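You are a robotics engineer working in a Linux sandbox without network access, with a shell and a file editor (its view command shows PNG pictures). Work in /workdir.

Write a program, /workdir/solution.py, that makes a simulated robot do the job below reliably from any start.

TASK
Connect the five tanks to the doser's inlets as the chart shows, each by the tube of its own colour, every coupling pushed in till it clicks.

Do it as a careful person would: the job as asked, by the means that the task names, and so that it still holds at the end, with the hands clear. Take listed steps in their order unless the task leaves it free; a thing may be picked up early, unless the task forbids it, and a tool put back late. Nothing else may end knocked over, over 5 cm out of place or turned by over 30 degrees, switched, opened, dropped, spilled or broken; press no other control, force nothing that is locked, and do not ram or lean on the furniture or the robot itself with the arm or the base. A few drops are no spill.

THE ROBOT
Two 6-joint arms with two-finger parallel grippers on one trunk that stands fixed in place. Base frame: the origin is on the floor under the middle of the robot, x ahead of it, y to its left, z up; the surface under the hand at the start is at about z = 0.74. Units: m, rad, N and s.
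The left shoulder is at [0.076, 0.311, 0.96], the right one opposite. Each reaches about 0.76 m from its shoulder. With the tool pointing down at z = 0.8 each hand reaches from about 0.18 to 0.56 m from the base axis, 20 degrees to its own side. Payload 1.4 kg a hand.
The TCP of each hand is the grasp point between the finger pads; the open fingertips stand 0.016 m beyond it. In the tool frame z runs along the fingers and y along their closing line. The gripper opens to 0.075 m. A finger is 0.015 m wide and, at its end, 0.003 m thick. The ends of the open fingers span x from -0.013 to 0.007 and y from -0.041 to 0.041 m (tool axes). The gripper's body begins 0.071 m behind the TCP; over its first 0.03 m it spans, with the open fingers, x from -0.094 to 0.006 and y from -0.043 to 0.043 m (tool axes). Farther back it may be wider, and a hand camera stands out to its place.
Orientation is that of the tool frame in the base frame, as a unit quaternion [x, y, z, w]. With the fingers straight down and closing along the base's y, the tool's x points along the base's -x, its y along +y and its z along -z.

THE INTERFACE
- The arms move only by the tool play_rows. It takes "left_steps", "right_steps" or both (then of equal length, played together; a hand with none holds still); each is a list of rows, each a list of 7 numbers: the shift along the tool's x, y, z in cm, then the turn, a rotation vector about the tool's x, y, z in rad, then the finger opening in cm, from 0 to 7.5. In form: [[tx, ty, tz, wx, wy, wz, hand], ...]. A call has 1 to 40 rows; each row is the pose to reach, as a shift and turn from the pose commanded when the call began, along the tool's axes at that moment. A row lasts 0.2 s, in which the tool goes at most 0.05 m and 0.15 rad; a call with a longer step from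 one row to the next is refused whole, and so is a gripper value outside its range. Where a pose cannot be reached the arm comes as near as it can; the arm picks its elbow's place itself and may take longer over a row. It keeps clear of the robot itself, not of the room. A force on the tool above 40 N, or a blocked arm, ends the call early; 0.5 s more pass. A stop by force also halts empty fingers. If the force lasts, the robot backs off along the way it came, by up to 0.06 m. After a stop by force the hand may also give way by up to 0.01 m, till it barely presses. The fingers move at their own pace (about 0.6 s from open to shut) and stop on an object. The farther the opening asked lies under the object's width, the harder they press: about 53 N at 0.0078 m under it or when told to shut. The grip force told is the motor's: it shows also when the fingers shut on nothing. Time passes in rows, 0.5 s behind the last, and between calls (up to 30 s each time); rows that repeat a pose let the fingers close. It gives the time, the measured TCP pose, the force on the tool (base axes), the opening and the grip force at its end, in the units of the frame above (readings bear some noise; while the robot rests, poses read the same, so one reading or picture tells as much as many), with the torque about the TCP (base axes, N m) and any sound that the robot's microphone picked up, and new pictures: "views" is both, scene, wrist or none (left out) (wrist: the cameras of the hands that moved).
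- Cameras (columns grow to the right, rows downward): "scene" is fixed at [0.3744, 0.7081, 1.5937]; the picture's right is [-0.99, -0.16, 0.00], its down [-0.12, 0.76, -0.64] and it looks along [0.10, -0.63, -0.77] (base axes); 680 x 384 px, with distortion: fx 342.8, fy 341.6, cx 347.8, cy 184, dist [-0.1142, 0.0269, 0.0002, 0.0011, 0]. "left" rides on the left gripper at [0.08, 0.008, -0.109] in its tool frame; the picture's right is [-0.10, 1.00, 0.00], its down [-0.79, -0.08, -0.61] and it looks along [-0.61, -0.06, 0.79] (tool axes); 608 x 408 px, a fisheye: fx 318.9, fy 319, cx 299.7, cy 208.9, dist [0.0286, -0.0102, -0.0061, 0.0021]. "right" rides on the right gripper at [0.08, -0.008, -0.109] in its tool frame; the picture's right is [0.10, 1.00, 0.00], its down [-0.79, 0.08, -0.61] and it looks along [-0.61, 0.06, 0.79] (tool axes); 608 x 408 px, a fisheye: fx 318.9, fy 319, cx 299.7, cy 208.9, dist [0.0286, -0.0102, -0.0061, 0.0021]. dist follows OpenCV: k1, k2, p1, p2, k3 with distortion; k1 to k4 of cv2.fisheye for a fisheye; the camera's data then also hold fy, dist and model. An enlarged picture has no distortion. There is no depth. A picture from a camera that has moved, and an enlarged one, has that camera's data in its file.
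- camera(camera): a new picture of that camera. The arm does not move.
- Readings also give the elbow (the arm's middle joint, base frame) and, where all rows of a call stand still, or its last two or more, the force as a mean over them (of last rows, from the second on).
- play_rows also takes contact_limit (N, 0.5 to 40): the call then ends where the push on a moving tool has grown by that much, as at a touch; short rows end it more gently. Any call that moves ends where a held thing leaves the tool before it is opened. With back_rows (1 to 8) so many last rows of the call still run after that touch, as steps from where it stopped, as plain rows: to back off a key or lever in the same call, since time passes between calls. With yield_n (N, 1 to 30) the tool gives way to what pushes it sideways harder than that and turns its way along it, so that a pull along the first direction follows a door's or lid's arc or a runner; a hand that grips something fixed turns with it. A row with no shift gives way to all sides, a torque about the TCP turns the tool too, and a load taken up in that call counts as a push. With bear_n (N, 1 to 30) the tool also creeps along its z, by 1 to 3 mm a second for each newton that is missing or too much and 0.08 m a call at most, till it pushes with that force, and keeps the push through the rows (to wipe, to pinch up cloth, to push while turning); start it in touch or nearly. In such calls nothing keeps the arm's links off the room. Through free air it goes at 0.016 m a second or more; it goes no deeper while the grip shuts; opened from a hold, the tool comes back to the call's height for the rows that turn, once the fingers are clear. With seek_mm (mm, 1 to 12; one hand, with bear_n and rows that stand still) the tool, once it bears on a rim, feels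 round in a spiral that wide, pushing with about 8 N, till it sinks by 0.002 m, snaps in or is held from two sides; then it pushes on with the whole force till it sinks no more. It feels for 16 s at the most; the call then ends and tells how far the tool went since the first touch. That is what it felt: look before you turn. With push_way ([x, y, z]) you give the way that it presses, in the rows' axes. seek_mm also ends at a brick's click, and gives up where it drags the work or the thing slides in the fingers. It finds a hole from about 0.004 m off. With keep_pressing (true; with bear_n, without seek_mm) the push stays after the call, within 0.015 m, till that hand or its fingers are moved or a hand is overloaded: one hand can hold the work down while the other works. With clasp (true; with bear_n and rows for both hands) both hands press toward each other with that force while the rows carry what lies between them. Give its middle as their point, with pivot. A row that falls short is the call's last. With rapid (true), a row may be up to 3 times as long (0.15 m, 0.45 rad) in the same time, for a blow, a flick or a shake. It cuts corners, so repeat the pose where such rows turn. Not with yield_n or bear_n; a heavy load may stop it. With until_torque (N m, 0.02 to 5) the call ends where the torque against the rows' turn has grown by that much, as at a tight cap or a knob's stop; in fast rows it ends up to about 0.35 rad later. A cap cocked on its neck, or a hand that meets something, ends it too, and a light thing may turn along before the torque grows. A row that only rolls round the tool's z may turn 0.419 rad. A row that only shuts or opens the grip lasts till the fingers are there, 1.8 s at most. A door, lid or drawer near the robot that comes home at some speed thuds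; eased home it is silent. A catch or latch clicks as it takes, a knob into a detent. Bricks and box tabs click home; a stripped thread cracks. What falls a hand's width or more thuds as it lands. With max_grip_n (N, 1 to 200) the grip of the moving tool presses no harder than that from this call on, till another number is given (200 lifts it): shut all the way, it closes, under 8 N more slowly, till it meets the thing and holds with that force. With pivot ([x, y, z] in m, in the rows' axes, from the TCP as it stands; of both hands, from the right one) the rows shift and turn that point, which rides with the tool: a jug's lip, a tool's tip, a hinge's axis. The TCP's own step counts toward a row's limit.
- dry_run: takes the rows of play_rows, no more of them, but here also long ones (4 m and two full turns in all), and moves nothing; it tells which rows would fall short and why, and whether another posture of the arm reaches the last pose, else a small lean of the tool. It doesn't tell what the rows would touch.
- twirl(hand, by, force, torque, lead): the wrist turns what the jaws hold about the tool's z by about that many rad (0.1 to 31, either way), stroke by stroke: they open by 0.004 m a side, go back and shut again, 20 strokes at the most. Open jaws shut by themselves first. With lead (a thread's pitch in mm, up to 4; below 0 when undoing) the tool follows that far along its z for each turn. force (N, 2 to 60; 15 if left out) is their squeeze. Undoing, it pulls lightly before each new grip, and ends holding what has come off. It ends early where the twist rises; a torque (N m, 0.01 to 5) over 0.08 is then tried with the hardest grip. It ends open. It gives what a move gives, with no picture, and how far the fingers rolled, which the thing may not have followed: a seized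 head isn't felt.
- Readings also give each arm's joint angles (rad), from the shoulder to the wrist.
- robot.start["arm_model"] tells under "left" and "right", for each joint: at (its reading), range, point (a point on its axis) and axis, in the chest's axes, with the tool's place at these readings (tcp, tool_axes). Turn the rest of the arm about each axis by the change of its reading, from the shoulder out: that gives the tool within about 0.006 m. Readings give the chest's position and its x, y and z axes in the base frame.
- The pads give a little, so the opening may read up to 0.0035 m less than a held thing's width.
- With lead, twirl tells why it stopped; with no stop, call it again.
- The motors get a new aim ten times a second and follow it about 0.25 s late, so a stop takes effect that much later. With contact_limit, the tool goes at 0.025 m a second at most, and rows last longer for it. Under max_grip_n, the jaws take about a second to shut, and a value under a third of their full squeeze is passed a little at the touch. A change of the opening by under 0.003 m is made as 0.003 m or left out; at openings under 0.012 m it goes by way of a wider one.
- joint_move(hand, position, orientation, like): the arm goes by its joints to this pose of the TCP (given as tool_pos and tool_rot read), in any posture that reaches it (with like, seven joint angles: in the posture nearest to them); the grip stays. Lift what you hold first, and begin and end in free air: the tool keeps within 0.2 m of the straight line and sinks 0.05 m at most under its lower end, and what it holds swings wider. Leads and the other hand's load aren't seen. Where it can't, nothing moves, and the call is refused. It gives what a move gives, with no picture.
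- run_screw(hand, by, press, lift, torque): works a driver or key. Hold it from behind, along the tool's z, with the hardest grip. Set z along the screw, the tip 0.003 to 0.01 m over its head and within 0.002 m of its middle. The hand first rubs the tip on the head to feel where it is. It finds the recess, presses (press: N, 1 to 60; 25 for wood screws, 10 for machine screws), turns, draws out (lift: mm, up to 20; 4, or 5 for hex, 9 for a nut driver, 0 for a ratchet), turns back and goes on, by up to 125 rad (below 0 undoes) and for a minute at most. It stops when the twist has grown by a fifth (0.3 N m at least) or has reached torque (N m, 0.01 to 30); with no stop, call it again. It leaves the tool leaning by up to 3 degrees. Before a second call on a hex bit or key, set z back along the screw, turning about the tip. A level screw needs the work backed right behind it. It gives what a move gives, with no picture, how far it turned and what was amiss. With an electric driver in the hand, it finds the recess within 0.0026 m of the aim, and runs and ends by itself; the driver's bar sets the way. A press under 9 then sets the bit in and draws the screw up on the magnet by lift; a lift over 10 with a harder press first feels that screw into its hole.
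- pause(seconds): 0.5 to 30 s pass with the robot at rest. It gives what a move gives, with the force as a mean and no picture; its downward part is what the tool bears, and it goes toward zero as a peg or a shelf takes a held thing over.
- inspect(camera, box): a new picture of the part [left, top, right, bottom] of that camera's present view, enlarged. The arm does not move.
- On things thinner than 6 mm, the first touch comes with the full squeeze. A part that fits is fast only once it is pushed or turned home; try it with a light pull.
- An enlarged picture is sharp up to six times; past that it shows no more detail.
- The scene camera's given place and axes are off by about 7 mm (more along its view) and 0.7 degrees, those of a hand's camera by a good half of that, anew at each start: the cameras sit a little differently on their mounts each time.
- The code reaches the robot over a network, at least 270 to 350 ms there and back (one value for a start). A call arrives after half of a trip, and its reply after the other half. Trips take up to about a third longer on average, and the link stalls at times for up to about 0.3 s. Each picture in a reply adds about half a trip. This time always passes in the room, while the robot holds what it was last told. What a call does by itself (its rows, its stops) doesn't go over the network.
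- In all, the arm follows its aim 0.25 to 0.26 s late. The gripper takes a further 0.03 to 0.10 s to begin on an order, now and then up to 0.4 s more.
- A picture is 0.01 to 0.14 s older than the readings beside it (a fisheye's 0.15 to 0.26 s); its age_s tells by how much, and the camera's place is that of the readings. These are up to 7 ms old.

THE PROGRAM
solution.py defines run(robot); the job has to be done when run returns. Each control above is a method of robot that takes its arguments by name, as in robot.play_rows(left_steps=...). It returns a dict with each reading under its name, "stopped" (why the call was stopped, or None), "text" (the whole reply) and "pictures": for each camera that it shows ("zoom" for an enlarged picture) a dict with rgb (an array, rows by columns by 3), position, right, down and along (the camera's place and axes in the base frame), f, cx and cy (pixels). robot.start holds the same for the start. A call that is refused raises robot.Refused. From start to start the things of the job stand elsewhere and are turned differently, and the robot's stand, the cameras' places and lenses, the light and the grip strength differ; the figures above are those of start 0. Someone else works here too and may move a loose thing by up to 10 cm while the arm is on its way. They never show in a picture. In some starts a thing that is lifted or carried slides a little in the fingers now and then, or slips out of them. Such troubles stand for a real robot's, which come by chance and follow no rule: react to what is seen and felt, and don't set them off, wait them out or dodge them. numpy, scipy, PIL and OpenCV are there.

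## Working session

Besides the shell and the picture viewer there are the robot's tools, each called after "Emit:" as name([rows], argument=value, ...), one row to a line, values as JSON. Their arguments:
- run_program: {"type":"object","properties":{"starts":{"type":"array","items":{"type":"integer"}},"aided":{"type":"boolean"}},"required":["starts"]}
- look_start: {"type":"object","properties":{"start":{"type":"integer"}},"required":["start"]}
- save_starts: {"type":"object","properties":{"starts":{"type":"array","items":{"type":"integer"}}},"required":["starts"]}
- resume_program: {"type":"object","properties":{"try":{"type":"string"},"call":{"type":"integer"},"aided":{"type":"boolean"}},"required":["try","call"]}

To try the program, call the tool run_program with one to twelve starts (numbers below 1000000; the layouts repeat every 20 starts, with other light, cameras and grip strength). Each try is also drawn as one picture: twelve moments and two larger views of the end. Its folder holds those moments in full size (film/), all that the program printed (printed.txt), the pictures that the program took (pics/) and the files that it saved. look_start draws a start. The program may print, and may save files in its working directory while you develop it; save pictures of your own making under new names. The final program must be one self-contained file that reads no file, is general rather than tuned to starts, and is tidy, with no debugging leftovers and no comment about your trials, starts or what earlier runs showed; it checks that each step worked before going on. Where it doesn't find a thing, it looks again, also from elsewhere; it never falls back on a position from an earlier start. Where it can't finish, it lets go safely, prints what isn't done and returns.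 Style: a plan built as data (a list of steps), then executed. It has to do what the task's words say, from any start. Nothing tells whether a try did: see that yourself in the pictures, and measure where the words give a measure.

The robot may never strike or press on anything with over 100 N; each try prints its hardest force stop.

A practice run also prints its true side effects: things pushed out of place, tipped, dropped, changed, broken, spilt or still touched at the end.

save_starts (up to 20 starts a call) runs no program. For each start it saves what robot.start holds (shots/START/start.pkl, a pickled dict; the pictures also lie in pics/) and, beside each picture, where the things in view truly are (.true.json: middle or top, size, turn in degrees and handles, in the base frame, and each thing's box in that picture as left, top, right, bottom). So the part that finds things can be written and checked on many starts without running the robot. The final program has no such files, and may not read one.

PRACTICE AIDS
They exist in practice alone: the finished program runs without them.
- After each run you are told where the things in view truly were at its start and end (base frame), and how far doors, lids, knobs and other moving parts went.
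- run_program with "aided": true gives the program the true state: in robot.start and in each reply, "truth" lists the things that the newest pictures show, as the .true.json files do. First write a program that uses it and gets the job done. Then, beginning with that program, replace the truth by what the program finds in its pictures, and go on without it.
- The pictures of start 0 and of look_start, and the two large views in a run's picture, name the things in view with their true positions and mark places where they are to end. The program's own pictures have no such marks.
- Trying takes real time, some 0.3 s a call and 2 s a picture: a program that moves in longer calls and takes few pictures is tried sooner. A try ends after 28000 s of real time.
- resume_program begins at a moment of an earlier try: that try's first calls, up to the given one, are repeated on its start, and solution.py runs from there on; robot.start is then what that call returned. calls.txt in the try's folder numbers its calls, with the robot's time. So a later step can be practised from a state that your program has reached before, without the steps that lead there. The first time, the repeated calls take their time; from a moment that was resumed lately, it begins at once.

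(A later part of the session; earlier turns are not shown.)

```bash
cd /workdir && cat src/d_chart.py src/e_map.py src/f_sight.py
```

```text
# --------------------------------------------------------------- the chart

def characters(rgb):
    """The black characters in an upright picture: each one's box, and its shape at a standard size."""
    grey = cv2.GaussianBlur(rgb.max(2), (0, 0), 0.8)
    ink = 1 - grey / (cv2.morphologyEx(grey, cv2.MORPH_CLOSE, disc(25)) + 1)
    count, labels, boxes, _ = cv2.connectedComponentsWithStats((ink > 0.3).astype(np.uint8))
    steps, found = np.linspace(-2.2, 2.2, 20), []
    for k in range(1, count):
        if 14 < boxes[k, 3] < 70:
            own = ink * cv2.dilate((labels == k).astype(np.uint8), disc(3))
            m = cv2.moments(own)
            at = np.meshgrid(*[m[key] / m["m00"] + steps * np.sqrt(m["mu02"] / m["m00"]) for key in ("m01", "m10")])
            shape = map_coordinates(cv2.GaussianBlur(own, (0, 0), 0.04 * boxes[k, 3]), at, order=1).ravel()
            found.append((boxes[k, :4], unit(shape - shape.mean())))
    return found


def inlet_digits(row, views):
    """The shape of the digit over each of the doser's sockets."""
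    digits = []
    for socket in row.sockets:
        points = grid(socket + 0.045 * Z, -Z, -row.leftward, np.arange(80) / 2000, np.arange(-35, 35) / 2000)
        clear = [view for view in views if view.sees(points).all()]
        clear.sort(key=lambda view: np.linalg.norm(socket - view.eye) / (unit(socket - view.eye) @ row.inward))
        shapes = [min(found, key=lambda one: np.hypot(*(one[0][:2] + one[0][2:] / 2 - 40)))[1]
                  for view in clear[:3] if (found := characters(view.sample(points)))]
        if not shapes:
            raise Trouble("the numbers of the doser's inlets are not seen")
        digits.append(unit(np.mean(shapes, 0)))
    return np.array(digits)


def chart_lines(view, middle):
    """For each colour the shape of the last character in the line of text that its arrow points at."""
    rgb = view.sample(grid(middle, -Z, -Y, np.arange(-300, 300) / 2000, np.arange(-600, 600) / 2000))
    labels, lines, last = colour_labels(rgb), [], {}
    for box, shape in sorted(characters(rgb), key=lambda one: one[0][0]):
        line = next((line for line in lines if np.abs(box - line[-1][0])[[1, 3]].max() < 0.3 * box[3]
                     and box[0] - line[-1][0][[0, 2]].sum() < box[3]), None)
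        if line:
            line.append((box, shape))
        else:
            lines.append([(box, shape)])
    for line in lines:
        left, top, _, high = line[0][0]
        arrow = np.bincount(labels[top:top + high, max(left - 2 * high, 0):left].ravel() + 1, minlength=6)[1:]
        if len(line) > 2 and arrow.max() > 0.1 * high ** 2:
            last[list(COLOURS)[arrow.argmax()]] = line[-1][1]
    return last


# --------------------------------------------------------------- the tubes

class Tube:
    """A tube as it lies: its line from the left sleeve to the right one, a point for each millimetre."""

    def __init__(self, colour, line, loose, breaks):
        self.colour, self.line, self.loose = colour, line, loose
        self.breaks = breaks  # each colour that hides this tube, and where it begins and ends to do so

    def place(self, side, point):
        """How many millimetres from one sleeve's middle the line passes the point."""
        return np.linalg.norm(self.line[::side] - point, axis=1).argmin()

    def free(self, side):
        """How many millimetres of this end have nothing lying on them."""
        return min((self.place(side, point) for _, *points in self.breaks for point in points), default=len(self.line))

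    def spot(self, side, reach):
        """The point that far from one sleeve's middle, and the yaw of the way to that end."""
        line, k = self.line[::side], int(reach * 1000)
        way = line[max(k - 12, 0)] - line[max(k + 12, 40)]
        return line[k].copy(), np.arctan2(way[1], way[0])


class TableMap:
    """The table from above, a cell for each millimetre, with the tubes that lie on it."""

    def __init__(self, bench, views, earlier=None):
        self.bench = bench
        self.corner = np.array([bench.face + 0.08, bench.middle + 0.56, TABLE + 0.005])
        points = grid(self.corner, -X, -Y, np.arange(320) / 1000, np.arange(1160) / 1000)
        self.rgb, best = np.zeros(points.shape, np.float32), np.zeros(points.shape[:2])
        for view in views:
            near = view.sees(points) * (1 + 0.3 * (view is not view.whole)) / np.linalg.norm(points - view.eye, axis=2)
            better = (near > best) & ~bench.hides(view.eye, points)
            self.rgb[better], best[better] = view.sample(points)[better], near[better]
        self.labels = colour_labels(self.rgb)
        self.tubes = {colour: tube for colour in COLOURS if (tube := self.trace(colour))}
        # Two colours can blend into a third, so a tube counts as lying on another only where it passes by.
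        self.covers = [(upper, lower, first) for lower, tube in self.tubes.items() for upper, first, last in tube.breaks
                       if self.passes(upper, first) or self.passes(upper, last)]
        # A crossing that a loop has come to hide is still there.
        self.covers += [(upper, lower, point) for upper, lower, point in (earlier.covers if earlier else ())
                        if self.passes(upper, point) and self.passes(lower, point)
                        and any(colour in bench.connected and np.linalg.norm(first - point) < 0.025
                                for colour, first, _ in self.tubes[lower].breaks)]

    def passes(self, colour, point):
        return colour in self.tubes and np.linalg.norm(self.tubes[colour].line - point, axis=1).min() < 0.008

    def points(self, cells):
        return self.corner - np.c_[cells, np.zeros(len(cells))] / 1000

    def cells(self, points):
        cells = np.round((self.corner - points)[..., :2] * 1000).astype(int)
        return np.clip(cells, 0, np.array(self.labels.shape) - 1)

    def sleeves(self, own, count):
        thick, found = cv2.GaussianBlur(own.astype(np.float32), (0, 0), 5), []
        while len(found) < count and thick.max() > 0.55:
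            row, column = np.unravel_index(thick.argmax(), thick.shape)
            near = np.argwhere(thick > 0.8 * thick.max())
            found.append(near[np.hypot(*(near - [row, column]).T) < 22].mean(0).round().astype(int))
            cv2.circle(thick, (int(column), int(row)), 35, 0, -1)
        return sorted(found, key=lambda cell: cell[1])

    def trace(self, colour):
        loose = [side for side, kind in ((1, "rack"), (-1, "doser")) if (colour, kind) not in self.bench.plugged]
        own = self.labels == list(COLOURS).index(colour)
        ends = self.sleeves(own, len(loose))
        if not loose or len(ends) < len(loose):
            return None
        if len(loose) == 1:
            fast = self.cells(self.bench.socket(colour, "doser" if loose == [1] else "rack") - 0.08 * X)
            ends = [ends[0], fast][::loose[0]]
        cost = np.where(self.labels >= 0, 5, 15) * (1 - cv2.GaussianBlur(own.astype(np.float32), (0, 0), 1.2)) + 1
        path = cheapest_path(cost, *ends)
        line = gaussian_filter1d(path.astype(float), 3, axis=0, mode="nearest")
        line[[0, -1]] = ends
        along = np.r_[0, np.linalg.norm(np.diff(line, axis=0), axis=1).cumsum()]
        line = np.transpose([np.interp(np.arange(along[-1]), along, part) for part in line.T])
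        return Tube(colour, self.points(line), loose, self.breaks(path[32:-32], own)) if len(line) > 200 else None

    def breaks(self, path, own):
        """The other colours that show where a tube's own colour is broken."""
        found, labels = [], self.labels[tuple(path.T)]
        for first, last in np.flatnonzero(np.diff(np.r_[True, own[tuple(path.T)], True])).reshape(-1, 2):
            counts = np.bincount(labels[first:last] + 1, minlength=6)[1:]
            found += [(colour, *self.points(path[[first, last - 1]])) for colour, count in zip(COLOURS, counts) if count > 1]
        return found

    def foreign(self, colour):
        """Points of all other tubes and their couplings."""
        mask = ((self.labels >= 0) & (self.labels != list(COLOURS).index(colour))).astype(np.uint8)
        mask = cv2.morphologyEx(mask, cv2.MORPH_OPEN, np.ones((2, 2), np.uint8))
        for tube in self.tubes.values():
            for side in tube.loose if tube.colour != colour else ():
                middle, yaw = tube.spot(side, 0)
                ends = self.cells(middle + np.outer([-SLEEVE_HALF - CONE, SLEEVE_HALF + STEM], heading(yaw)))
                cv2.line(mask, *ends[:, ::-1].tolist(), 1, 7)
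        return self.points(np.argwhere(mask))


def cheapest_path(cost, start, end):
    number = np.arange(cost.size).reshape(cost.shape)
    pairs = [(number[:, 1:], number[:, :-1], 1), (number[1:], number[:-1], 1),
             (number[1:, 1:], number[:-1, :-1], 2 ** 0.5), (number[1:, :-1], number[:-1, 1:], 2 ** 0.5)]
    one, other = (np.concatenate([pair[k].ravel() for pair in pairs]) for k in (0, 1))
    length = np.concatenate([np.full(pair[0].size, pair[2]) for pair in pairs])
    graph = coo_matrix((length * (cost.flat[one] + cost.flat[other]), (one, other)), (cost.size, cost.size))
    before = dijkstra(graph.tocsr(), False, number[tuple(end)], True)[1]
    path = [number[tuple(start)]]
    while before[path[-1]] >= 0:
        path.append(before[path[-1]])
    return np.transpose(np.unravel_index(path, cost.shape))


# -------------------------------------------------------------- close looks

def chroma(rgb, colour):
    """How strongly each pixel shows the colour."""
    red, green, blue = cv2.split(rgb)
    return {"red": red - np.maximum(green, blue) - np.abs(green - blue),
            "yellow": np.minimum(red, 1.3 * green) - blue,
            "green": green - np.maximum(red, blue),
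            "blue": np.minimum(blue - red, 2.5 * (green - red) + 8),
            "purple": np.minimum(1.5 * (red - green), blue - green)}[colour]


def outline(eye, middle, axis):
    """Points on a sleeve's visible outline, their outward normals and their places along the axis."""
    across = unit(np.cross(axis, Z))
    angles = np.linspace(0, 2 * np.pi, 48, endpoint=False)
    spokes = np.outer(np.cos(angles), across) + np.outer(np.sin(angles), np.cross(axis, across))
    parts = []
    for end in (-1, 1):
        rim = middle + end * (SLEEVE_HALF - BEVEL) * axis + (SLEEVE_RADIUS - BEVEL) * spokes
        normal = unit(np.cross(np.cross(axis, spokes), rim - eye))
        normal *= np.sign((normal * (spokes + end * axis)).sum(1))[:, None]
        seen = ((spokes * (rim - eye)).sum(1) < 0) != (end * (rim - eye) @ axis < 0)
        parts.append(np.c_[rim + BEVEL * normal, normal, np.full(48, end * (SLEEVE_HALF - BEVEL))][seen])
    aside = np.cross(axis, np.cross(eye - middle, axis))
    share, places = SLEEVE_RADIUS / np.linalg.norm(aside), np.linspace(-0.012, 0.012, 12)
    for side in (-1, 1) if share < 0.7 else ():
        normal = unit(aside) * share + side * np.cross(axis, unit(aside)) * np.sqrt(1 - share ** 2)
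        parts.append(np.c_[middle + np.outer(places, axis) + SLEEVE_RADIUS * normal, np.tile(normal, (12, 1)), places])
    parts = np.concatenate(parts)
    for place, radius in BEYOND_SLEEVE:
        rays, ball = unit(parts[:, :3] - eye), middle + place * axis - eye
        behind = rays @ ball < np.linalg.norm(parts[:, :3] - eye, axis=1) + 0.001
        parts = parts[~behind | (np.linalg.norm(np.cross(rays, ball), axis=1) > radius)]
    return parts[:, :3], parts[:, 3:6], parts[:, 6]


def fit_sleeve(view, colour, middle, axis, expected):
    """Fits a sleeve to the edges of its colour. Gives its middle, its axis and the share of its outline that agrees."""
    plain = cv2.GaussianBlur(chroma(view.rgb, colour), (0, 0), 0.8)
    # Reflections wash the colour out toward the edges, so at first a part of its strength counts as all of it.
    full = np.percentile(view.sample(outline(view.eye, middle, axis)[0][None] * 0.6 + 0.4 * middle, plain), 75)
    flat = np.tanh(plain / max(0.35 * full, 10)) * 100
    pixel = np.linalg.norm(middle - view.eye) / view.focal[0]
    for reach, image in ((0.004, flat), (0.0025, flat), (0.0015, flat), (0.001, flat), (0.0005, plain)):
        points, normals, places = outline(view.eye, middle, axis)
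        steps = np.linspace(-1, 1, 41) * max(reach, 3 * pixel)
        profiles = view.sample(points[:, None] + steps[:, None] * normals[:, None], image)
        fall = -gaussian_filter1d(profiles, 1.5, axis=1, order=1, mode="nearest")
        edge = (fall * np.exp(-0.5 * (steps / steps[-1]) ** 2)).argmax(1)
        strength = fall[np.arange(len(edge)), edge]
        weight = np.clip(strength / max(np.percentile(strength, 75), 0.2), 0, 1) * (edge % 40 > 0)
        rays = unit(points + steps[edge, None] * normals - view.eye)
        normals = unit(normals - rays * (normals * rays).sum(1, keepdims=True))
        noise = max(0.5 * pixel, 0.0001, reach / 8)

        def gaps(values):
            slant = normals @ unit(values[3:])
            extent = places * slant + (SLEEVE_RADIUS - BEVEL) * np.sqrt(1 - slant ** 2) + BEVEL
            return (normals @ (values[:3] - view.eye) + extent) / noise

        def misses(values):
            robust = 0.5 * weight * np.sign(gaps(values)) * 1.5 * np.sqrt(np.log1p((gaps(values) / 1.5) ** 2))
            return np.r_[robust, expected(values[:3], unit(values[3:])), 100 * (values[3:] @ values[3:] - 1)]

        values = least_squares(misses, np.r_[middle, axis], method="lm", x_scale=[0.001] * 3 + [0.05] * 3).x
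        middle, axis = values[:3], unit(values[3:])
    return middle, axis, np.mean((np.abs(gaps(values)) < 2.5) & (weight > 0.25))


def patch_of(view, colour, point, yaw, size):
    """The colour's mask on a level patch round the point, and the patch's points."""
    steps = np.arange(-size / 2, size / 2, 0.0005)
    points = grid(point, heading(yaw), heading(yaw + np.pi / 2), steps, steps)
    return colour_labels(view.sample(points), 0.55) == list(COLOURS).index(colour), points


def sight_sleeve(view, colour, point, yaw, size):
    """The middle and the yaw of a sleeve that lies near the point."""
    mask, points = patch_of(view, colour, point, yaw, size)
    thick = cv2.GaussianBlur(mask.astype(np.float32), (0, 0), 12, borderType=cv2.BORDER_CONSTANT)
    if thick.max() < 0.5:
        raise Trouble(f"the {colour} coupling is not where it was")
    guess = points[thick > 0.85 * thick.max()].mean(0)

    def expected(middle, axis):
        return np.r_[(middle - guess) / [0.01, 0.01, 0.003], (axis - heading(yaw)) / [0.3, 0.3, 0.04]]

    middle, axis, agrees = max((fit_sleeve(view, colour, guess, heading(yaw + turn), expected)
                                for turn in (0, -0.25, 0.25)), key=lambda fit: fit[2])
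    if agrees < 0.4:
        raise Trouble(f"the {colour} coupling is not clearly seen")
    return middle, np.arctan2(axis[1], axis[0])


def sight_tube(view, colour, point, yaw, size):
    """The point of a tube's line that is next to the given one, and the yaw there."""
    mask, points = patch_of(view, colour, point, yaw, size)
    along, aside = ((points[mask] - point) @ rot(Z * yaw))[:, :2].T
    near = (np.abs(along) < 0.016) & (np.abs(aside) < 0.025)
    for band in (0.01, 0.005, 0.004):
        if near.sum() < 200:
            raise Trouble(f"the {colour} tube is not where it was")
        slope, offset = np.polyfit(along[near], aside[near], 1)
        near = (np.abs(along) < 0.016) & (np.abs(aside - slope * along - offset) < band)
    return point + offset * heading(yaw + np.pi / 2), yaw + np.arctan(slope)


def sight_held(view, colour):
    """The middle and the axis, in the tool frame, of the sleeve that the fingers hold ready for plugging."""
    aim, _, up = axes_of(pose_of(HELD, 0, PLUG_TILT))
    steps = np.arange(-0.016, 0.016, 0.0004)
    rear = HELD - 0.4 * SLEEVE_HALF * aim
    points = grid(rear, up, Y, steps, steps)
    mask = colour_labels(view.sample(view.tcp + points @ view.tool.T)) == list(COLOURS).index(colour)
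    if mask.sum() < 400:
        raise Trouble(f"the {colour} coupling is not in the hand")
    wide = mask.sum(1) > 0.7 * mask.sum(1).max()
    guess = HELD + up * (steps[wide].max() - 0.0055)

    def expected(middle, axis):
        off, slant = (middle - view.tcp) @ view.tool - guess, axis @ view.tool
        return np.array([off @ aim / 0.003, off[1] / 0.004, off @ up / 0.004, slant[1] / 0.02, slant @ up / 0.08])

    middle, axis, agrees = fit_sleeve(view, colour, view.tcp + view.tool @ guess, view.tool @ aim, expected)
    if agrees < 0.4:
        raise Trouble(f"the {colour} coupling is not clearly seen in the hand")
    return (middle - view.tcp) @ view.tool, axis @ view.tool


def sight_hole(view, row, socket):
    """The middle of the socket's hole on the face, or None if it is not seen."""
    steps = np.arange(-0.016, 0.016, 0.0002)
    points = grid(socket, Z, row.leftward, steps, steps)
    grey = cv2.GaussianBlur(view.sample(points).mean(2), (0, 0), 1.5)
    radii = np.hypot(*np.meshgrid(*[np.arange(-28, 29) * 0.0002] * 2))
    match = cv2.matchTemplate(grey, np.clip((radii - 0.003) / 0.0008, 0, 1).astype(np.float32), cv2.TM_CCOEFF_NORMED)
    best = np.unravel_index(match.argmax(), match.shape)
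    return points[best[0] + 28, best[1] + 28] if match[best] > 0.6 else None
```

```bash
cd /workdir && cat src/g_grasp.py src/g_order.py
```

```text
# ------------------------------------------------------------------ grasps

@dataclass
class Grasp:
    """A way to take one end of a tube from the table."""
    colour: str
    point: np.ndarray
    yaw: float
    reach: float = 0.0  # from the sleeve's middle along the tube
    flipped: bool = False  # the hand faces the tube's middle
    tilt: float = 0.0
    lean: float = 0.0
    opening: float = 0.034
    cost: float = 0.0

    @property
    def radius(self):
        return TUBE_RADIUS if self.reach else SLEEVE_RADIUS

    def pose(self, height=0.0):
        """The hand's pose with the open fingers that high over the table."""
        local = HELD if self.tilt else np.array([-0.002, 0, FINGERTIP - self.radius])
        yaw = (self.yaw + np.pi * self.flipped + np.pi) % (2 * np.pi) - np.pi
        pose = placing(local, self.point, yaw, self.tilt, self.lean)
        back = rot(Z * yaw) @ rot(X * self.lean) @ Z
        pose[:3] += back * (height + (self.opening / 2 + 0.003) * abs(np.tan(self.lean)))
        return pose

    def clearance(self, arm, bench, margin=0.12):
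        """How far the hand stays from solid things on its way down; below zero if it cannot go there."""
        return min(bench.clearance(arm, self.pose(height), self.opening, margin) for height in (0, HOVER))


def side_gap(foreign, point, yaw, length=0.016):
    """How far to the side of a point the nearest foreign thing lies."""
    along, aside = ((foreign - point) @ rot(Z * yaw))[:, :2].T
    return np.abs(aside[np.abs(along) < length]).min(initial=0.05)


def best_grasp(arm, tube, table, failed, to_plug):
    """The grasp of this hand's end with the most room, away from the spots where one has failed."""
    foreign, options = table.foreign(tube.colour), []
    for reach in (0.0, *np.arange(0.04, 0.21 if to_plug else 0.30, 0.01)):
        point, yaw = tube.spot(arm.side, reach)
        grasp = Grasp(tube.colour, point, yaw, reach)
        point[2] = TABLE + grasp.radius
        room = side_gap(foreign, point, yaw) - grasp.radius
        grasp.opening = 2 * (grasp.radius + np.clip(room / 2 - 0.0015, 0.0035, 0.009))
        grasp.cost = (15 * reach + (reach > 0) + 500 * max(0.012 - room, 0) + 1000 * max(0.006 - room, 0)
                      + 3 * sum(np.linalg.norm(point - spot) < 0.015 for spot in failed)
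                      + 4 * any(table.bench.encloses(colour, point) for colour in table.bench.connected))
        for flipped, lean in itertools.product((False, True), (0, 10) if reach else (0, 10, 20)):
            away = -np.sign(np.sin(yaw)) * (-1 if flipped else 1)
            options.append(replace(grasp, flipped=flipped, lean=away * lean * DEG,
                                   cost=grasp.cost + 0.4 * flipped + 0.05 * lean))
        if to_plug and not reach:
            options.append(replace(grasp, tilt=PLUG_TILT, cost=grasp.cost - 1))
    best = None
    for option in sorted(options, key=lambda option: option.cost):
        if best and option.cost >= best.cost:
            break
        clearance = option.clearance(arm, table.bench)
        option.cost += 200 * max(0.014 - clearance, 0)
        if clearance > 0.003 and not (best and best.cost < option.cost):
            best = option
    return best


def resting_place(arm, table):
    """A free spot where the held end can be put down and its sleeve taken again, ready for plugging."""
    bench, held, foreign, options = table.bench, arm.held, table.foreign(arm.held.colour), []
    for back, out, turn in itertools.product(np.arange(0.07, 0.185, 0.01), np.arange(0.2, 0.56, 0.02), (0, 12)):
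        point = np.array([bench.face - back, bench.middle + arm.side * out, TABLE + SLEEVE_RADIUS])
        yaw = arm.side * (90 - turn) * DEG
        room = min(side_gap(foreign, point, yaw, 0.035), side_gap(foreign, point - held.reach * heading(yaw), yaw))
        cost = 200 * max(0.035 - room, 0) + 4 * out + 12 * abs(back - 0.12) + 0.04 * turn
        if SIDE_LIMITS[0] < point[1] and point[1] - bench.middle < SIDE_LIMITS[1]:
            options.append((cost + 10 * max(0.34 - out, 0) * bool(bench.plugged), point, yaw))
    for _, point, yaw in sorted(options, key=lambda option: option[0]):
        again = Grasp(held.colour, point, yaw, tilt=PLUG_TILT)
        down = replace(held, point=point - held.reach * heading(yaw) + (held.radius - SLEEVE_RADIUS) * Z,
                       yaw=yaw, lean=0.0)
        inner = replace(again, point=point - 0.02 * heading(yaw), yaw=yaw + arm.side * 8 * DEG)
        if min(grasp.clearance(arm, bench) for grasp in (inner, again, down)) > 0.012:
            return down, again
    raise Trouble(f"there is no place to put the {held.colour} tube down")


def laying_place(arm, table):
    """A free spot for the held end, near its line, that none of the other tubes' loops will run round."""
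    bench, held, foreign, options = table.bench, arm.held, table.foreign(arm.held.colour), []
    sockets = [bench.socket(colour, kind)[1] for colour in COLOURS if colour != held.colour for kind in PITCH]
    y, yaw = (min(sockets) + max(sockets)) / 2 + arm.side * (TUBE_LENGTH / 2 - 0.004), arm.side * 90 * DEG
    for back in np.arange(0.06, 0.186, 0.003):
        point = np.array([bench.face - back, y, TABLE + held.radius])
        room = min(side_gap(foreign, point, yaw, 0.03), side_gap(foreign, point - held.reach * heading(yaw), yaw))
        cost = 200 * max(0.026 - room, 0) + 12 * abs(point[0] - held.point[0]) + 60 * max(0.075 - back, back - 0.17, 0)
        options.append((cost, point - held.reach * heading(yaw)))
    return min(options, key=lambda option: option[0])[1]


def carrying(arm, bench, point, yaw):
    """The pose that holds the grasped point there with the end at that yaw, or as near to both as the arm can."""
    ways = itertools.product(np.arange(-90, 91, 10), np.arange(-6, 15), (0, 10, -10))
    for turn, shift, lean in sorted(ways, key=lambda way: abs(way[0]) + 12 * abs(way[1]) + 0.5 * abs(way[2])):
        pose = replace(arm.held, point=point + X * shift / 100, yaw=yaw + turn * DEG, lean=lean * DEG).pose()
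        if bench.clearance(arm, pose, 2 * arm.held.radius, 0.08) > 0.012:
            return pose
    raise Trouble(f"the {arm.name} hand cannot carry its end to {point.round(2)}")


# --------------------------------------------------------------- the order

def knots(covers):
    """How many of the pairs (upper, lower) belong to tubes that lie, by way of others or not, on each other."""
    above = set(covers)
    for via in COLOURS:
        above |= {(top, bottom) for top, one in above for other, bottom in above if one == other == via}
    return sum((lower, upper) in above for upper, lower in covers)


def best_order(bench, lines, covers, barred=()):
    """The order in which the tubes get least in each other's way, and its cost. A tube that lies on another would be
    carried off with it. A sleeve is hard to grip beside another tube, at the foot of a panel or inside a loop."""
    colours = list(lines)
    points = np.array([line[np.linspace(0, len(line) - 1, 60).astype(int)] for line in lines.values()])
    ends, thickness = points[:, [0, -1]], np.r_[[SLEEVE_RADIUS] * 2, [TUBE_RADIUS] * 56, [SLEEVE_RADIUS] * 2]
    back = bench.face - ends[..., 0]
    cramped = ((back < 0.03) & (np.abs(ends[..., 1] - bench.middle) < 0.33)).sum(1)
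    gaps = (np.linalg.norm(ends[:, :, None, None] - points, axis=4) - thickness).min(3)
    # The price of taking the tube of each row before that of each column.
    price = np.clip(500 * (0.018 - gaps), 0, 4).sum(1) + 0.5 * cramped + 0.05 * (back.sum(1) > back.sum(1)[:, None])
    price += [(bench.encloses(colour, ends) * np.where(back < 0.08, 4, 1.5)).sum(1) for colour in colours]
    for upper, lower in covers:
        price[colours.index(lower), colours.index(upper)] += 20
    orders, (firsts, laters) = np.array(list(itertools.permutations(range(len(lines))))), np.triu_indices(len(lines), 1)
    costs = price[orders[:, firsts], orders[:, laters]].sum(1) + 1000 * np.isin(colours, barred)[orders[:, 0]]
    return [colours[k] for k in orders[costs.argmin()]], costs.min() + 10 * knots(covers) + 4 * cramped.sum()


def lies_on(piece, tube):
    """Whether a piece of tube, laid down from its last point to its first, comes to lie on that tube."""
    x, y = tube.line[tube.line[:, 1].argsort(), :2].T
    beside = (piece[:, 1] > y[0] - 0.02) & (piece[:, 1] < y[-1] + 0.02)
    aside = piece[:, 0] - np.interp(piece[:, 1], y, x)
    close = (beside & (np.abs(aside) < 0.005))[:2 * len(piece) // 3]
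    return close.any() or (beside.any() and aside[beside][0] * aside[beside][-1] < 0)


def best_shift(arm, grasp, table):
    """Where the grasped end is best drawn or swung to: the cost of the order then, the place and its yaw there."""
    bench, tube, foreign = table.bench, table.tubes[grasp.colour], table.foreign(grasp.colour)
    line, lines = tube.line[::arm.side], {colour: other.line for colour, other in table.tubes.items()}
    pivot = int(np.clip(tube.free(arm.side) - 12, 20, min(280 + 600 * grasp.reach, len(line) - 170)))
    covers = [(upper, lower, tube.place(arm.side, point) if upper == tube.colour else pivot)
              for upper, lower, point in table.covers]
    drag = 0.005 + 0.003 * sum(tube.colour in cover[:2] for cover in covers)
    options = [(np.inf, None, None)]
    for turn, pull in itertools.product(np.arange(-28, 29, 2) * DEG, range(0, 170, 15)):
        yaw = arm.side * 90 * DEG + turn
        piece = line[pivot] + np.outer(np.arange(pivot + pull, 0, -1) / 1000, heading(yaw))
        swung = abs(np.cross(unit(line[0] - line[pivot]), piece[0] - line[0])[2]) > 0.025
        if (not bench.holds(piece[0]) or (swung and pivot < 1000 * grasp.reach + 30)
                or any(np.diff(bench.encloses(colour, np.array([line[0], piece[0]]), 0)) for colour in bench.connected)):
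            continue
        after = [(upper, lower) for upper, lower, place in covers if place >= pivot or not swung]
        after += [(tube.colour, other.colour) for other in table.tubes.values() if other is not tube
                  and lies_on(piece, other) and (swung or (tube.colour, other.colour) not in after)]
        cost = (best_order(bench, lines | {tube.colour: np.r_[piece, line[pivot:len(line) - pull]]}, after)[1]
                + 100 * max(0.02 - side_gap(foreign, piece[0], yaw, 0.03), 0) + 4 * abs(piece[0, 0] - line[0, 0])
                + drag * pull + 0.3 * abs(turn) + 20 * max(piece[0, 0] + 0.06 - bench.face, 0))
        options.append((cost, piece[0], yaw))
    return min(options, key=lambda option: option[0])
```

```bash
cd /workdir && cat src/h_job.py dev/wrap.py dev/e17.py mk.sh tmp/lg.sh tmp/ed.py
```

```text
# ----------------------------------------------------------------- the job

class Job:
    """The steps of the job. Each checks itself and raises Trouble if it did not work."""

    def __init__(self, robot):
        self.rig = Rig(robot)
        self.arms = self.rig.arms
        self.bench = self.digits = self.table = None
        self.failed, self.shifted = [], []

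    @property
    def holding(self):
        return [arm for arm in self.arms if arm.held]

    def rise(self, arms, height, back=0.06):
        """Takes hands that are lower straight up, and at least that far from the panels."""
        goals = {arm: arm.pose() for arm in arms if arm.pose()[2] < height - 0.01}
        for pose in goals.values():
            pose[[0, 2]] = min(pose[0], self.bench.face - back), height
        if goals:
            self.rig.move({arm: arm.nearest(pose) for arm, pose in goals.items()})

    def travel(self, goals):
        """Brings empty hands to their poses by way of the free air over the tubes."""
        self.rise(goals, 0.88)
        above = {arm: pose.copy() for arm, pose in goals.items()}
        for pose in above.values():
            pose[[0, 2]] = min(pose[0], self.bench.face - 0.10), max(pose[2], 0.88)
        self.rig.move({arm: arm.nearest(pose) for arm, pose in above.items()})
        self.rig.move(goals, 0.03)

    def parking(self, arm):
        return pose_of([self.bench.face - 0.14, np.clip(self.bench.middle, -0.05, 0.05) + arm.side * 0.4, 0.95])

    def find_sockets(self):
        self.bench, views = survey(self.rig)
        rack = self.bench.rows["rack"]
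        shares = sum(label_colours(view, rack.sockets) for view in views if view.arm is self.arms[0])
        for number, index in zip(*linear_sum_assignment(-shares)):
            self.bench.numbers[list(COLOURS)[index], "rack"] = number
        self.digits = inlet_digits(self.bench.rows["doser"], views)

    def read_chart(self):
        arm, bench, numbers = self.arms[1], self.bench, {}
        middle = np.array([bench.face + 0.33, bench.middle, 1.0])
        for back, aside, height in CHART_VIEWS:
            self.rig.move({arm: arm.nearest(pose_of([bench.face - back, bench.middle + aside, height], 0, 60 * DEG))})
            for colour, shape in chart_lines(self.rig.zoom(arm, middle - 0.05 * Y, 0.5), middle).items():
                if (self.digits @ shape).max() > 0.9:
                    numbers[colour, "doser"] = (self.digits @ shape).argmax()
            if len(set(numbers.values())) == len(COLOURS):
                return bench.numbers.update(numbers)
        raise Trouble("the chart could not be read")

    def map_table(self):
        self.rise(self.arms, 0.9)
        views = []
        for arm in self.arms:
            arm.opening = 0.075
        for shift in (0.11, -0.11):
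            self.rig.move({arm: arm.nearest(pose_of([self.bench.face - 0.14, self.bench.middle + shift + arm.side * 0.22,
                                                     0.97], 0, -2 * DEG)) for arm in self.arms})
            views += self.rig.look(self.arms)
            views += [self.rig.zoom(arm, np.array([self.bench.face - 0.11, arm.pose()[1], TABLE]), 0.29) for arm in self.arms]
        self.table = TableMap(self.bench, views, self.table)

    def take(self, grasps, stray=0.02):
        """Aims each hand at its end, which may lie that far from where it is expected, and grips it."""
        rig, expected = self.rig, {arm: grasp.point for arm, grasp in grasps.items()}
        for arm, grasp in grasps.items():
            arm.opening = grasp.opening
        self.travel({arm: grasps[arm].pose(HOVER) if arm in grasps else self.parking(arm)
                     for arm in self.arms if not arm.held})
        for size, height in ((0.05 + 2 * stray, HOVER), (0.07, 0.02)):
            for arm, grasp in grasps.items():
                self.failed.append(expected[arm])
                sight = sight_tube if grasp.reach else sight_sleeve
                grasp.point, grasp.yaw = sight(rig.zoom(arm, grasp.point, size), grasp.colour, grasp.point, grasp.yaw, size)
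                if np.linalg.norm(grasp.point - expected[arm]) > stray or grasp.clearance(arm, self.bench, 0) < -0.002:
                    raise Trouble(f"the {grasp.colour} tube has moved")
                self.failed.pop()
            rig.move({arm: grasp.pose(height) for arm, grasp in grasps.items()}, 0.02)
            rig.settle({arm: grasp.pose(height) for arm, grasp in grasps.items()}, 0.0015, 2)
        rig.lower({arm: grasp.pose() for arm, grasp in grasps.items()})
        rig.grip({arm: 0.0 for arm in grasps})
        for arm, grasp in grasps.items():
            arm.held = grasp
        if all(arm.holds for arm in grasps):
            rig.move({arm: grasp.pose(0.02) for arm, grasp in grasps.items()}, 0.015)
        if missed := [arm for arm in grasps if not arm.holds]:
            self.failed += [expected[arm] for arm in missed]
            self.put_down({arm: grasp.pose() for arm, grasp in grasps.items()})
            raise Trouble(f"the {missed[0].name} hand missed its tube")

    def put_down(self, poses):
        """Lowers the held ends onto the table and lets go of them."""
        self.rig.lower(poses)
        self.rig.grip({arm: arm.held.opening + 0.002 for arm in poses})
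        for arm in poses:
            arm.held = None
        self.rig.move({arm: pose + pose_of(HOVER * Z) for arm, pose in poses.items()}, 0.02)

    def check_hold(self):
        for arm in self.holding:
            if not arm.holds:
                raise Trouble(f"the {arm.name} hand has lost the {arm.held.colour} tube")

    def span(self):
        """The length of the tube between the two hands."""
        return TUBE_LENGTH - sum(arm.held.reach for arm in self.holding)

    def shift(self, arm, point, yaw, height):
        """Draws or swings the held end to another place, that high over the table."""
        start = arm.held.pose(height)
        goal = carrying(arm, self.bench, np.r_[(point - arm.held.reach * heading(yaw))[:2], arm.held.point[2]], yaw)
        self.rig.move({arm: start}, 0.015)
        self.rig.move({arm: goal + pose_of(height * Z)}, 0.012)
        self.put_down({arm: goal})

    def lay(self):
        """Lays the held tube straight, with its ends free and beside the loops."""
        places = {arm: laying_place(arm, self.table) for arm in self.holding}
        poses = {arm: carrying(arm, self.bench, place, arm.side * 90 * DEG) for arm, place in places.items()}
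        self.rise(self.holding, TABLE + 0.15, 0.0)
        for height in (0.15, 0.03):
            self.rig.move({arm: pose + pose_of(height * Z) for arm, pose in poses.items()}, 0.015)
        self.put_down(poses)

    def lift(self):
        """Draws the tube out from under the loops and takes it up, so that whatever lies on it slides off."""
        middle = np.mean([arm.held.point[1] for arm in self.holding])
        for back, height, share, yaw in LIFT:
            self.rig.move({arm: carrying(arm, self.bench, np.array([min(arm.held.point[0], self.bench.face - back),
                                                                    middle + arm.side * share * self.span() / 2, height]),
                                         arm.side * yaw * DEG) for arm in self.holding}, 0.02)
            self.check_hold()

    def regrasp(self, arm):
        """Puts one end down, with the other hand following, and takes its sleeve ready for plugging."""
        rig, other = self.rig, self.rig.other(arm)
        down, again = resting_place(arm, self.table)
        for height in (0.15, 0.03):
            goals = {arm: down.pose(height)}
            if other.held:
                point = down.point - 0.92 * self.span() * heading(down.yaw)
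                goals[other] = carrying(other, self.bench, np.r_[point[:2], TABLE + 0.08 + 0.6 * height],
                                        down.yaw - arm.side * np.pi)
            rig.move(goals, 0.025)
        self.check_hold()
        self.put_down({arm: down.pose()})
        self.take({arm: again}, 0.06)

    def ready(self, arm, back, height, tip=None, tilt=PLUG_TILT):
        """The pose that holds the stem's tip that far before its socket and that high over it."""
        row = self.bench.rows[ROW_OF[arm.name]]
        point = self.bench.socket(arm.held.colour, row.kind) - back * row.inward + height * Z
        return placing(HELD, point - (SLEEVE_HALF + STEM) * row.inward, row.yaw, tilt)

    def present(self):
        """Turns both ends to their sockets, high enough for the loop to clear the table."""
        goals = {arm: arm.pose() for arm in self.holding}
        for pose in goals.values():
            pose[2] = max(pose[2], 0.90)
        self.rig.move({arm: arm.nearest(pose) for arm, pose in goals.items()}, 0.025)
        for back, height in ((0.03, 0.15), (0.03, 0.0)):
            self.rig.move({arm: self.ready(arm, back, height) for arm in self.holding}, 0.025)
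            self.check_hold()

    def press(self, arm, tip, point, tilt, forces, afresh):
        """Presses the stem's tip at a point with one force after another; afresh, it first draws back and comes in
        straight. Each joint is commanded as far beyond its place as friction and the force hold it back."""
        row = self.bench.rows[ROW_OF[arm.name]]
        goal = arm.solve(placing(tip, point, row.yaw, tilt), arm.q)
        slope = arm.jacobian(goal, point)
        advance, bend = np.linalg.solve(slope, np.r_[row.inward, 0, 0, 0]), slope[:3].T @ row.inward / STIFFNESS
        lead = 0.7 * FRICTION * np.where(advance < 0, -1, 1)
        stops = [goal + lead + bend * force for force in forces]
        if afresh:
            stops[:0] = [goal - 0.013 * advance - 2 * lead] * 2 + list(goal + lead - np.outer([9, 6, 3, 0, 0], advance) / 1000)
        return "snap" in self.rig.run({arm: stops})["text"]

    def aim(self, arm):
        """Touches the face under the hole, where the camera sees over the sleeve. Gives the hole at the depth at
        which the stem's tip meets the face, that tip in the tool frame, the tilt that holds the stem level, and how
        far from its aim the tip comes to rest."""
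        rig, colour, row = self.rig, arm.held.colour, self.bench.rows[ROW_OF[arm.name]]
        socket = self.bench.socket(colour, row.kind)

        def stem(view):
            middle, axis = sight_held(view, colour)
            return middle + (SLEEVE_HALF + STEM) * axis, np.clip(np.arctan2(axis[2], -axis[0]), *TILTS)

        (tip, tilt), dip, drift = stem(rig.zoom(arm, arm.locate(HELD), 0.055)), DIP, np.zeros(3)
        for _ in range(7):
            point = socket + row.give * row.inward - dip * Z
            self.press(arm, tip, point - drift, tilt, TOUCH, True)
            miss = arm.locate(tip) - point
            deeper = miss @ row.inward
            drift += 0.7 * (miss - deeper * row.inward)
            if miss[2] < 0.003:
                row.give += deeper
                if abs(deeper) < 0.002:
                    view = rig.zoom(arm, socket - dip * Z / 2, 0.06)
                    hole = sight_hole(view, row, socket + row.give * row.inward)
                    if hole is not None:
                        return hole, *stem(view), drift
                    dip += 0.004
        raise Trouble(f"the {colour} hole in the {row.kind} is not found")

    def plug(self, arm):
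        """Gets the stem into its hole, each touch making up for the miss of the one before, and pushes till it clicks."""
        colour, row = arm.held.colour, self.bench.rows[ROW_OF[arm.name]]
        hole, tip, tilt, drift = self.aim(arm)
        aim = hole + 0.002 * row.inward - drift
        for offset in SEARCH @ [row.leftward, Z]:
            self.press(arm, tip, aim + offset, tilt, TOUCH, True)
            home, miss = aim + offset + 0.011 * row.inward, hole + offset - arm.locate(tip)
            for force, depth, rock in THRUSTS:
                if (arm.locate(tip) - hole) @ row.inward < depth:
                    break
                rocked = np.clip(tilt + rock * DEG, *TILTS)
                if self.press(arm, tip, home, rocked, [0, TOUCH[-1], force, force, force, 0], False):
                    self.bench.plugged.add((colour, row.kind))
                    self.press(arm, tip, home, rocked, [TOUCH[-1], 20, 20, 0, 0], False)
                    return self.let_go(arm)
            self.check_hold()
            aim = aim + 0.7 * (miss - row.inward * (miss @ row.inward))
        raise Trouble(f"the {colour} coupling did not click into the {row.kind}")

    def let_go(self, arm):
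        self.rig.grip({arm: 0.026})
        arm.held = None
        away = arm.pose()
        away[:3] -= 0.05 * axes_of(away)[:, 2] - 0.02 * Z
        self.rig.move({arm: away}, 0.015)

    def plan_shift(self, cost):
        """The steps that untwist two tubes or get an end into the open, if that is worth it."""
        options = []
        for arm, tube in itertools.product(self.arms, self.table.tubes.values()):
            count = self.shifted.count((arm, tube.colour))
            if grasp := cost > 1.2 and count < 3 and best_grasp(arm, tube, self.table, self.failed, False):
                after, point, yaw = best_shift(arm, grasp, self.table)
                height = np.clip(tube.free(arm.side) / 4000, 0.02, 0.05) + 0.35 * grasp.reach
                gain = (cost - after) * (0.6 if grasp.reach else 1) - 0.2 * grasp.cost - count
                options.append((gain, [("take", {arm: grasp}), ("shift", arm, point, yaw, height)]))
        gain, steps = max(options, key=lambda option: option[0], default=(0, None))
        if gain > 0.7:
            self.shifted += [(arm, grasp.colour) for arm, grasp in steps[0][1].items()]
            return steps

    def plan_connection(self, lines, covers):
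        """The steps that connect the tube that is best taken next."""
        barred = []
        while len(barred) < len(lines):
            tube = self.table.tubes[best_order(self.bench, lines, covers, barred)[0][0]]
            grasps = {arm: best_grasp(arm, tube, self.table, self.failed, True) for arm in self.arms if arm.side in tube.loose}
            if all(grasps.values()):
                return [("take", grasps), ("lift",), *[("regrasp", arm) for arm in grasps if not grasps[arm].tilt],
                        ("present",), *[("plug", arm) for arm in grasps]]
            barred.append(tube.colour)
        raise Trouble("no tube can be taken")

    def choose(self):
        """The steps for the next tube."""
        lines = {colour: tube.line for colour, tube in self.table.tubes.items()}
        covers = [(upper, lower) for upper, lower, _ in self.table.covers]
        if len(self.bench.connected) == len(COLOURS):
            return []
        if not lines:
            raise Trouble("no loose tube is seen")
        steps = self.plan_shift(best_order(self.bench, lines, covers)[1]) or self.plan_connection(lines, covers)
        return steps + [("map_table",), ("choose",)]


# ======== DEV WRAPPER
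import pickle, time, traceback
np.set_printoptions(precision=1, suppress=True, linewidth=220)
class Spy:
    def __init__(s, robot):
        s.r = robot; s.start = robot.start; s.Refused = robot.Refused; s.n = 0; s.last = robot.start
        s.f = open('log.pkl', 'wb'); s.put('start', {}, robot.start)
    def put(s, name, kw, r):
        r = dict(r); r['pictures'] = {k: dict(p, rgb=cv2.imencode('.jpg', p['rgb'], [cv2.IMWRITE_JPEG_QUALITY, 97, cv2.IMWRITE_JPEG_SAMPLING_FACTOR, cv2.IMWRITE_JPEG_SAMPLING_FACTOR_444])[1]) for k, p in r.get('pictures', {}).items()}
        pickle.dump((name, kw, r), s.f); s.f.flush()
    def __getattr__(s, name):
        def f(**kw):
            r = getattr(s.r, name)(**kw); s.n += 1; s.put(name, kw, r)
            if 'clock' in r: s.last = r
            if r.get('truth'): s.truth = r['truth']
            odd = [l[:170] for l in r['text'].split('\n') if not l.startswith(('left_', 'right_', 'left joints', 'right joints', 'chest', 'clock', 'stops so')) and 'of its own' not in l]
            if odd: say('!!', odd)
            return r
        return f
LOG = open('dev.txt', 'w')
def say(*a):
    print(f'[{SPY.n}]', *a, file=LOG, flush=True)
def keep(tag, obj):
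    pickle.dump(obj, open(f'{tag}.pkl', 'wb'))
import os
ARGS = []
def spy_on(owner, name, show):
    f = getattr(owner, name) if owner else globals()[name]
    def g(*a, **k):
        if name.startswith('sight_s') or name.startswith('sight_t'): ARGS.append((name, SPY.n, copy.deepcopy(a[1:]))); keep('args', ARGS)
        try: r = f(*a, **k)
        except Trouble as e:
            say(name, 'TROUBLE', e); raise
        t = show(r, *a, **k)
        if t is not None: say(name, *t)
        return r
    setattr(owner, name, g) if owner else globals().__setitem__(name, g)
def tr(colour, near):
    c = [t for t in getattr(SPY, 'truth', []) if t['name'] == colour + ' coupling']
    if not c: return None
    t = min(c, key=lambda t: np.linalg.norm(np.array(t['centre']) - near))
    return (np.array(t['centre']) * 1000).astype(int).tolist(), t['yaw'], t['tilt']
def gs(g): return f'{g.colour} {(g.point[:2]*1000).astype(int)} yaw {g.yaw/DEG:.0f} reach {g.reach*100:.0f} {"F" if g.flipped else ""} t{g.tilt/DEG:.0f} l{g.lean/DEG:.0f} o{g.opening*1000:.0f} c{g.cost:.1f}'
spy_on(None, 'sight_sleeve', lambda r, v, c, p, y, s: (v.arm.name[0], r[0] * 1000, round(r[1] / DEG), 'true', tr(c, r[0])))
spy_on(None, 'sight_tube', lambda r, v, c, p, y, s: (v.arm.name[0], (r[0] - p) * 1000, round((r[1] - y) / DEG)))
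spy_on(None, 'sight_held', lambda r, v, c: (r[0] * 1000, 'tilt %.1f yaw %.1f' % (np.arctan2(r[1][2], -r[1][0]) / DEG, r[1][1] / DEG), 'at', (v.tcp + v.tool @ (r[0] + 0.003 * r[1])) * 1000, 'true', tr(c, v.tcp)))
spy_on(None, 'sight_hole', lambda r, v, row, s: (r if r is None else r * 1000, (r is not None) and (r - s) * 1000))
spy_on(None, 'resting_place', lambda r, a, t: (gs(r[1]),))
spy_on(Job, 'plan_connection', lambda r, j, e, c: ([gs(g) for g in r[0][1].values()], ' '.join(u[0] + l[0] for u, l in c), ''.join(k[0] for k in best_order(j.bench, e, c)[0])))
spy_on(Job, 'plan_shift', lambda r, j, c: (round(c, 1), [gs(g) for g in r[0][1].values()], r[1][2][:2] * 1000, round(r[1][3] / DEG)) if r else (round(c, 1),))
spy_on(None, 'laying_place', lambda r, a, t: (r * 1000,))
spy_on(Rig, 'grip', lambda r, rig, o: ([(a.name[0], a.width, a.pose()[:3] * 1000, int(a.pose()[4] / DEG)) for a in o],) if 0.0 in o.values() else None)
spy_on(Job, 'press', lambda r, j, a, tip, p, t, F, af: (max(F), r, round(t / DEG), 'aim', p * 1000, 'at', a.locate(tip) * 1000, a.force))
def save_cal(j):
    keep('cal', ([a.error for a in j.arms], {k: r.values for k, r in j.bench.rows.items()}, [a.balance for a in j.arms], [a.hidden for a in j.arms]))
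    say([r.values * [1000, 1000, 1000, 57.3] for r in j.bench.rows.values()])
    for a in j.arms: say(a.error * np.r_[[57.3] * 6, [1000] * 3, 57.3, 57.3, [1000] * 3, [57.3] * 3])
spy_on(Job, 'find_sockets', lambda r, j: save_cal(j))
def shot(tag=''):
    r = SPY.r.camera(camera='scene'); SPY.n += 1; SPY.put('camera', {'tag': tag}, r)
import sys, types, zlib, copy
def register():
    m = types.ModuleType(__name__); m.__dict__.update(globals()); sys.modules[__name__] = m
def snapshot(job, extra=None):
    register(); r = job.rig.robot; job.rig.robot = None; rgb = job.table and job.table.rgb
    if job.table: job.table.rgb = None
    for a in job.arms: a.lens = dict(a.lens, rgb=np.zeros_like(a.lens['rgb']))
    open(f'state{SPY.n}.z', 'wb').write(zlib.compress(pickle.dumps((job, extra)), 1))
    job.rig.robot = r
    if job.table: job.table.rgb = rgb
def restore(run, n):
    register(); job, extra = pickle.loads(zlib.decompress(open(f'/workdir/runs/{run}/state{n}.z', 'rb').read()))
    job.rig.robot = SPY; SPY.n = n; save_cal(job)
    return job, extra
def run(robot):
    global SPY
    SPY = Spy(robot); job = Job(SPY); bad=0; story=[]
    plan=[("find_sockets",),("read_chart",),("map_table",),("choose",)]
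    while plan:
        name,*args=plan.pop(0)
        try:
            say("==",name)
            plan[:0]=getattr(job,name)(*args) or []
            if name=='map_table': snapshot(job)
            elif name!='choose' and job.table: shot(name)
            if name=='shift': story.append('s'+job.shifted[-1][1][0])
            if name=='plug': story.append('P')
            if name=='lift': story.append(job.holding[0].held.colour[0])
        except Trouble as e:
            say('END',e); story.append(f'[{SPY.n} {name}: {str(e)[:60]}]'); shot('end'); bad+=1
            if job.holding or bad>3 or not job.table: break
            plan=[("map_table",),("choose",)]
    print(len(job.bench.connected),*story)
#!/bin/bash
# build solution.py from src, with optional dev files appended
cd /workdir; cat src/*.py "$@" > solution.py; python -m py_compile solution.py && echo built
#!/bin/bash
# lg.sh run from to
awk -v a=$2 -v b=$3 '{n=substr($1,2,length($1)-2)+0} n>=a&&n<=b' /workdir/runs/$1/dev.txt | sed 's/np.float64//g;s/array//g;s/  */ /g;s/(the readings are.*//;s/; the commanded.*//' | grep -v "== choose\|== map" | cut -c1-${4:-200}
def sub(f,a,b):
    f='/workdir/'+f; s=open(f).read(); assert s.count(a)==1,(f,a,s.count(a)); open(f,'w').write(s.replace(a,b))
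def cut(f,a,b,new):
    f='/workdir/'+f; s=open(f).read(); i=s.index(a); j=len(s) if b is None else s.index(b,i); open(f,'w').write(s[:i]+new+s[j:])
A,B,C,D,M,F,G,H=['src/'+n+'.py' for n in 'a_base b_calib c_rig d_bench e_map f_sight g_grasp h_job'.split()]
```

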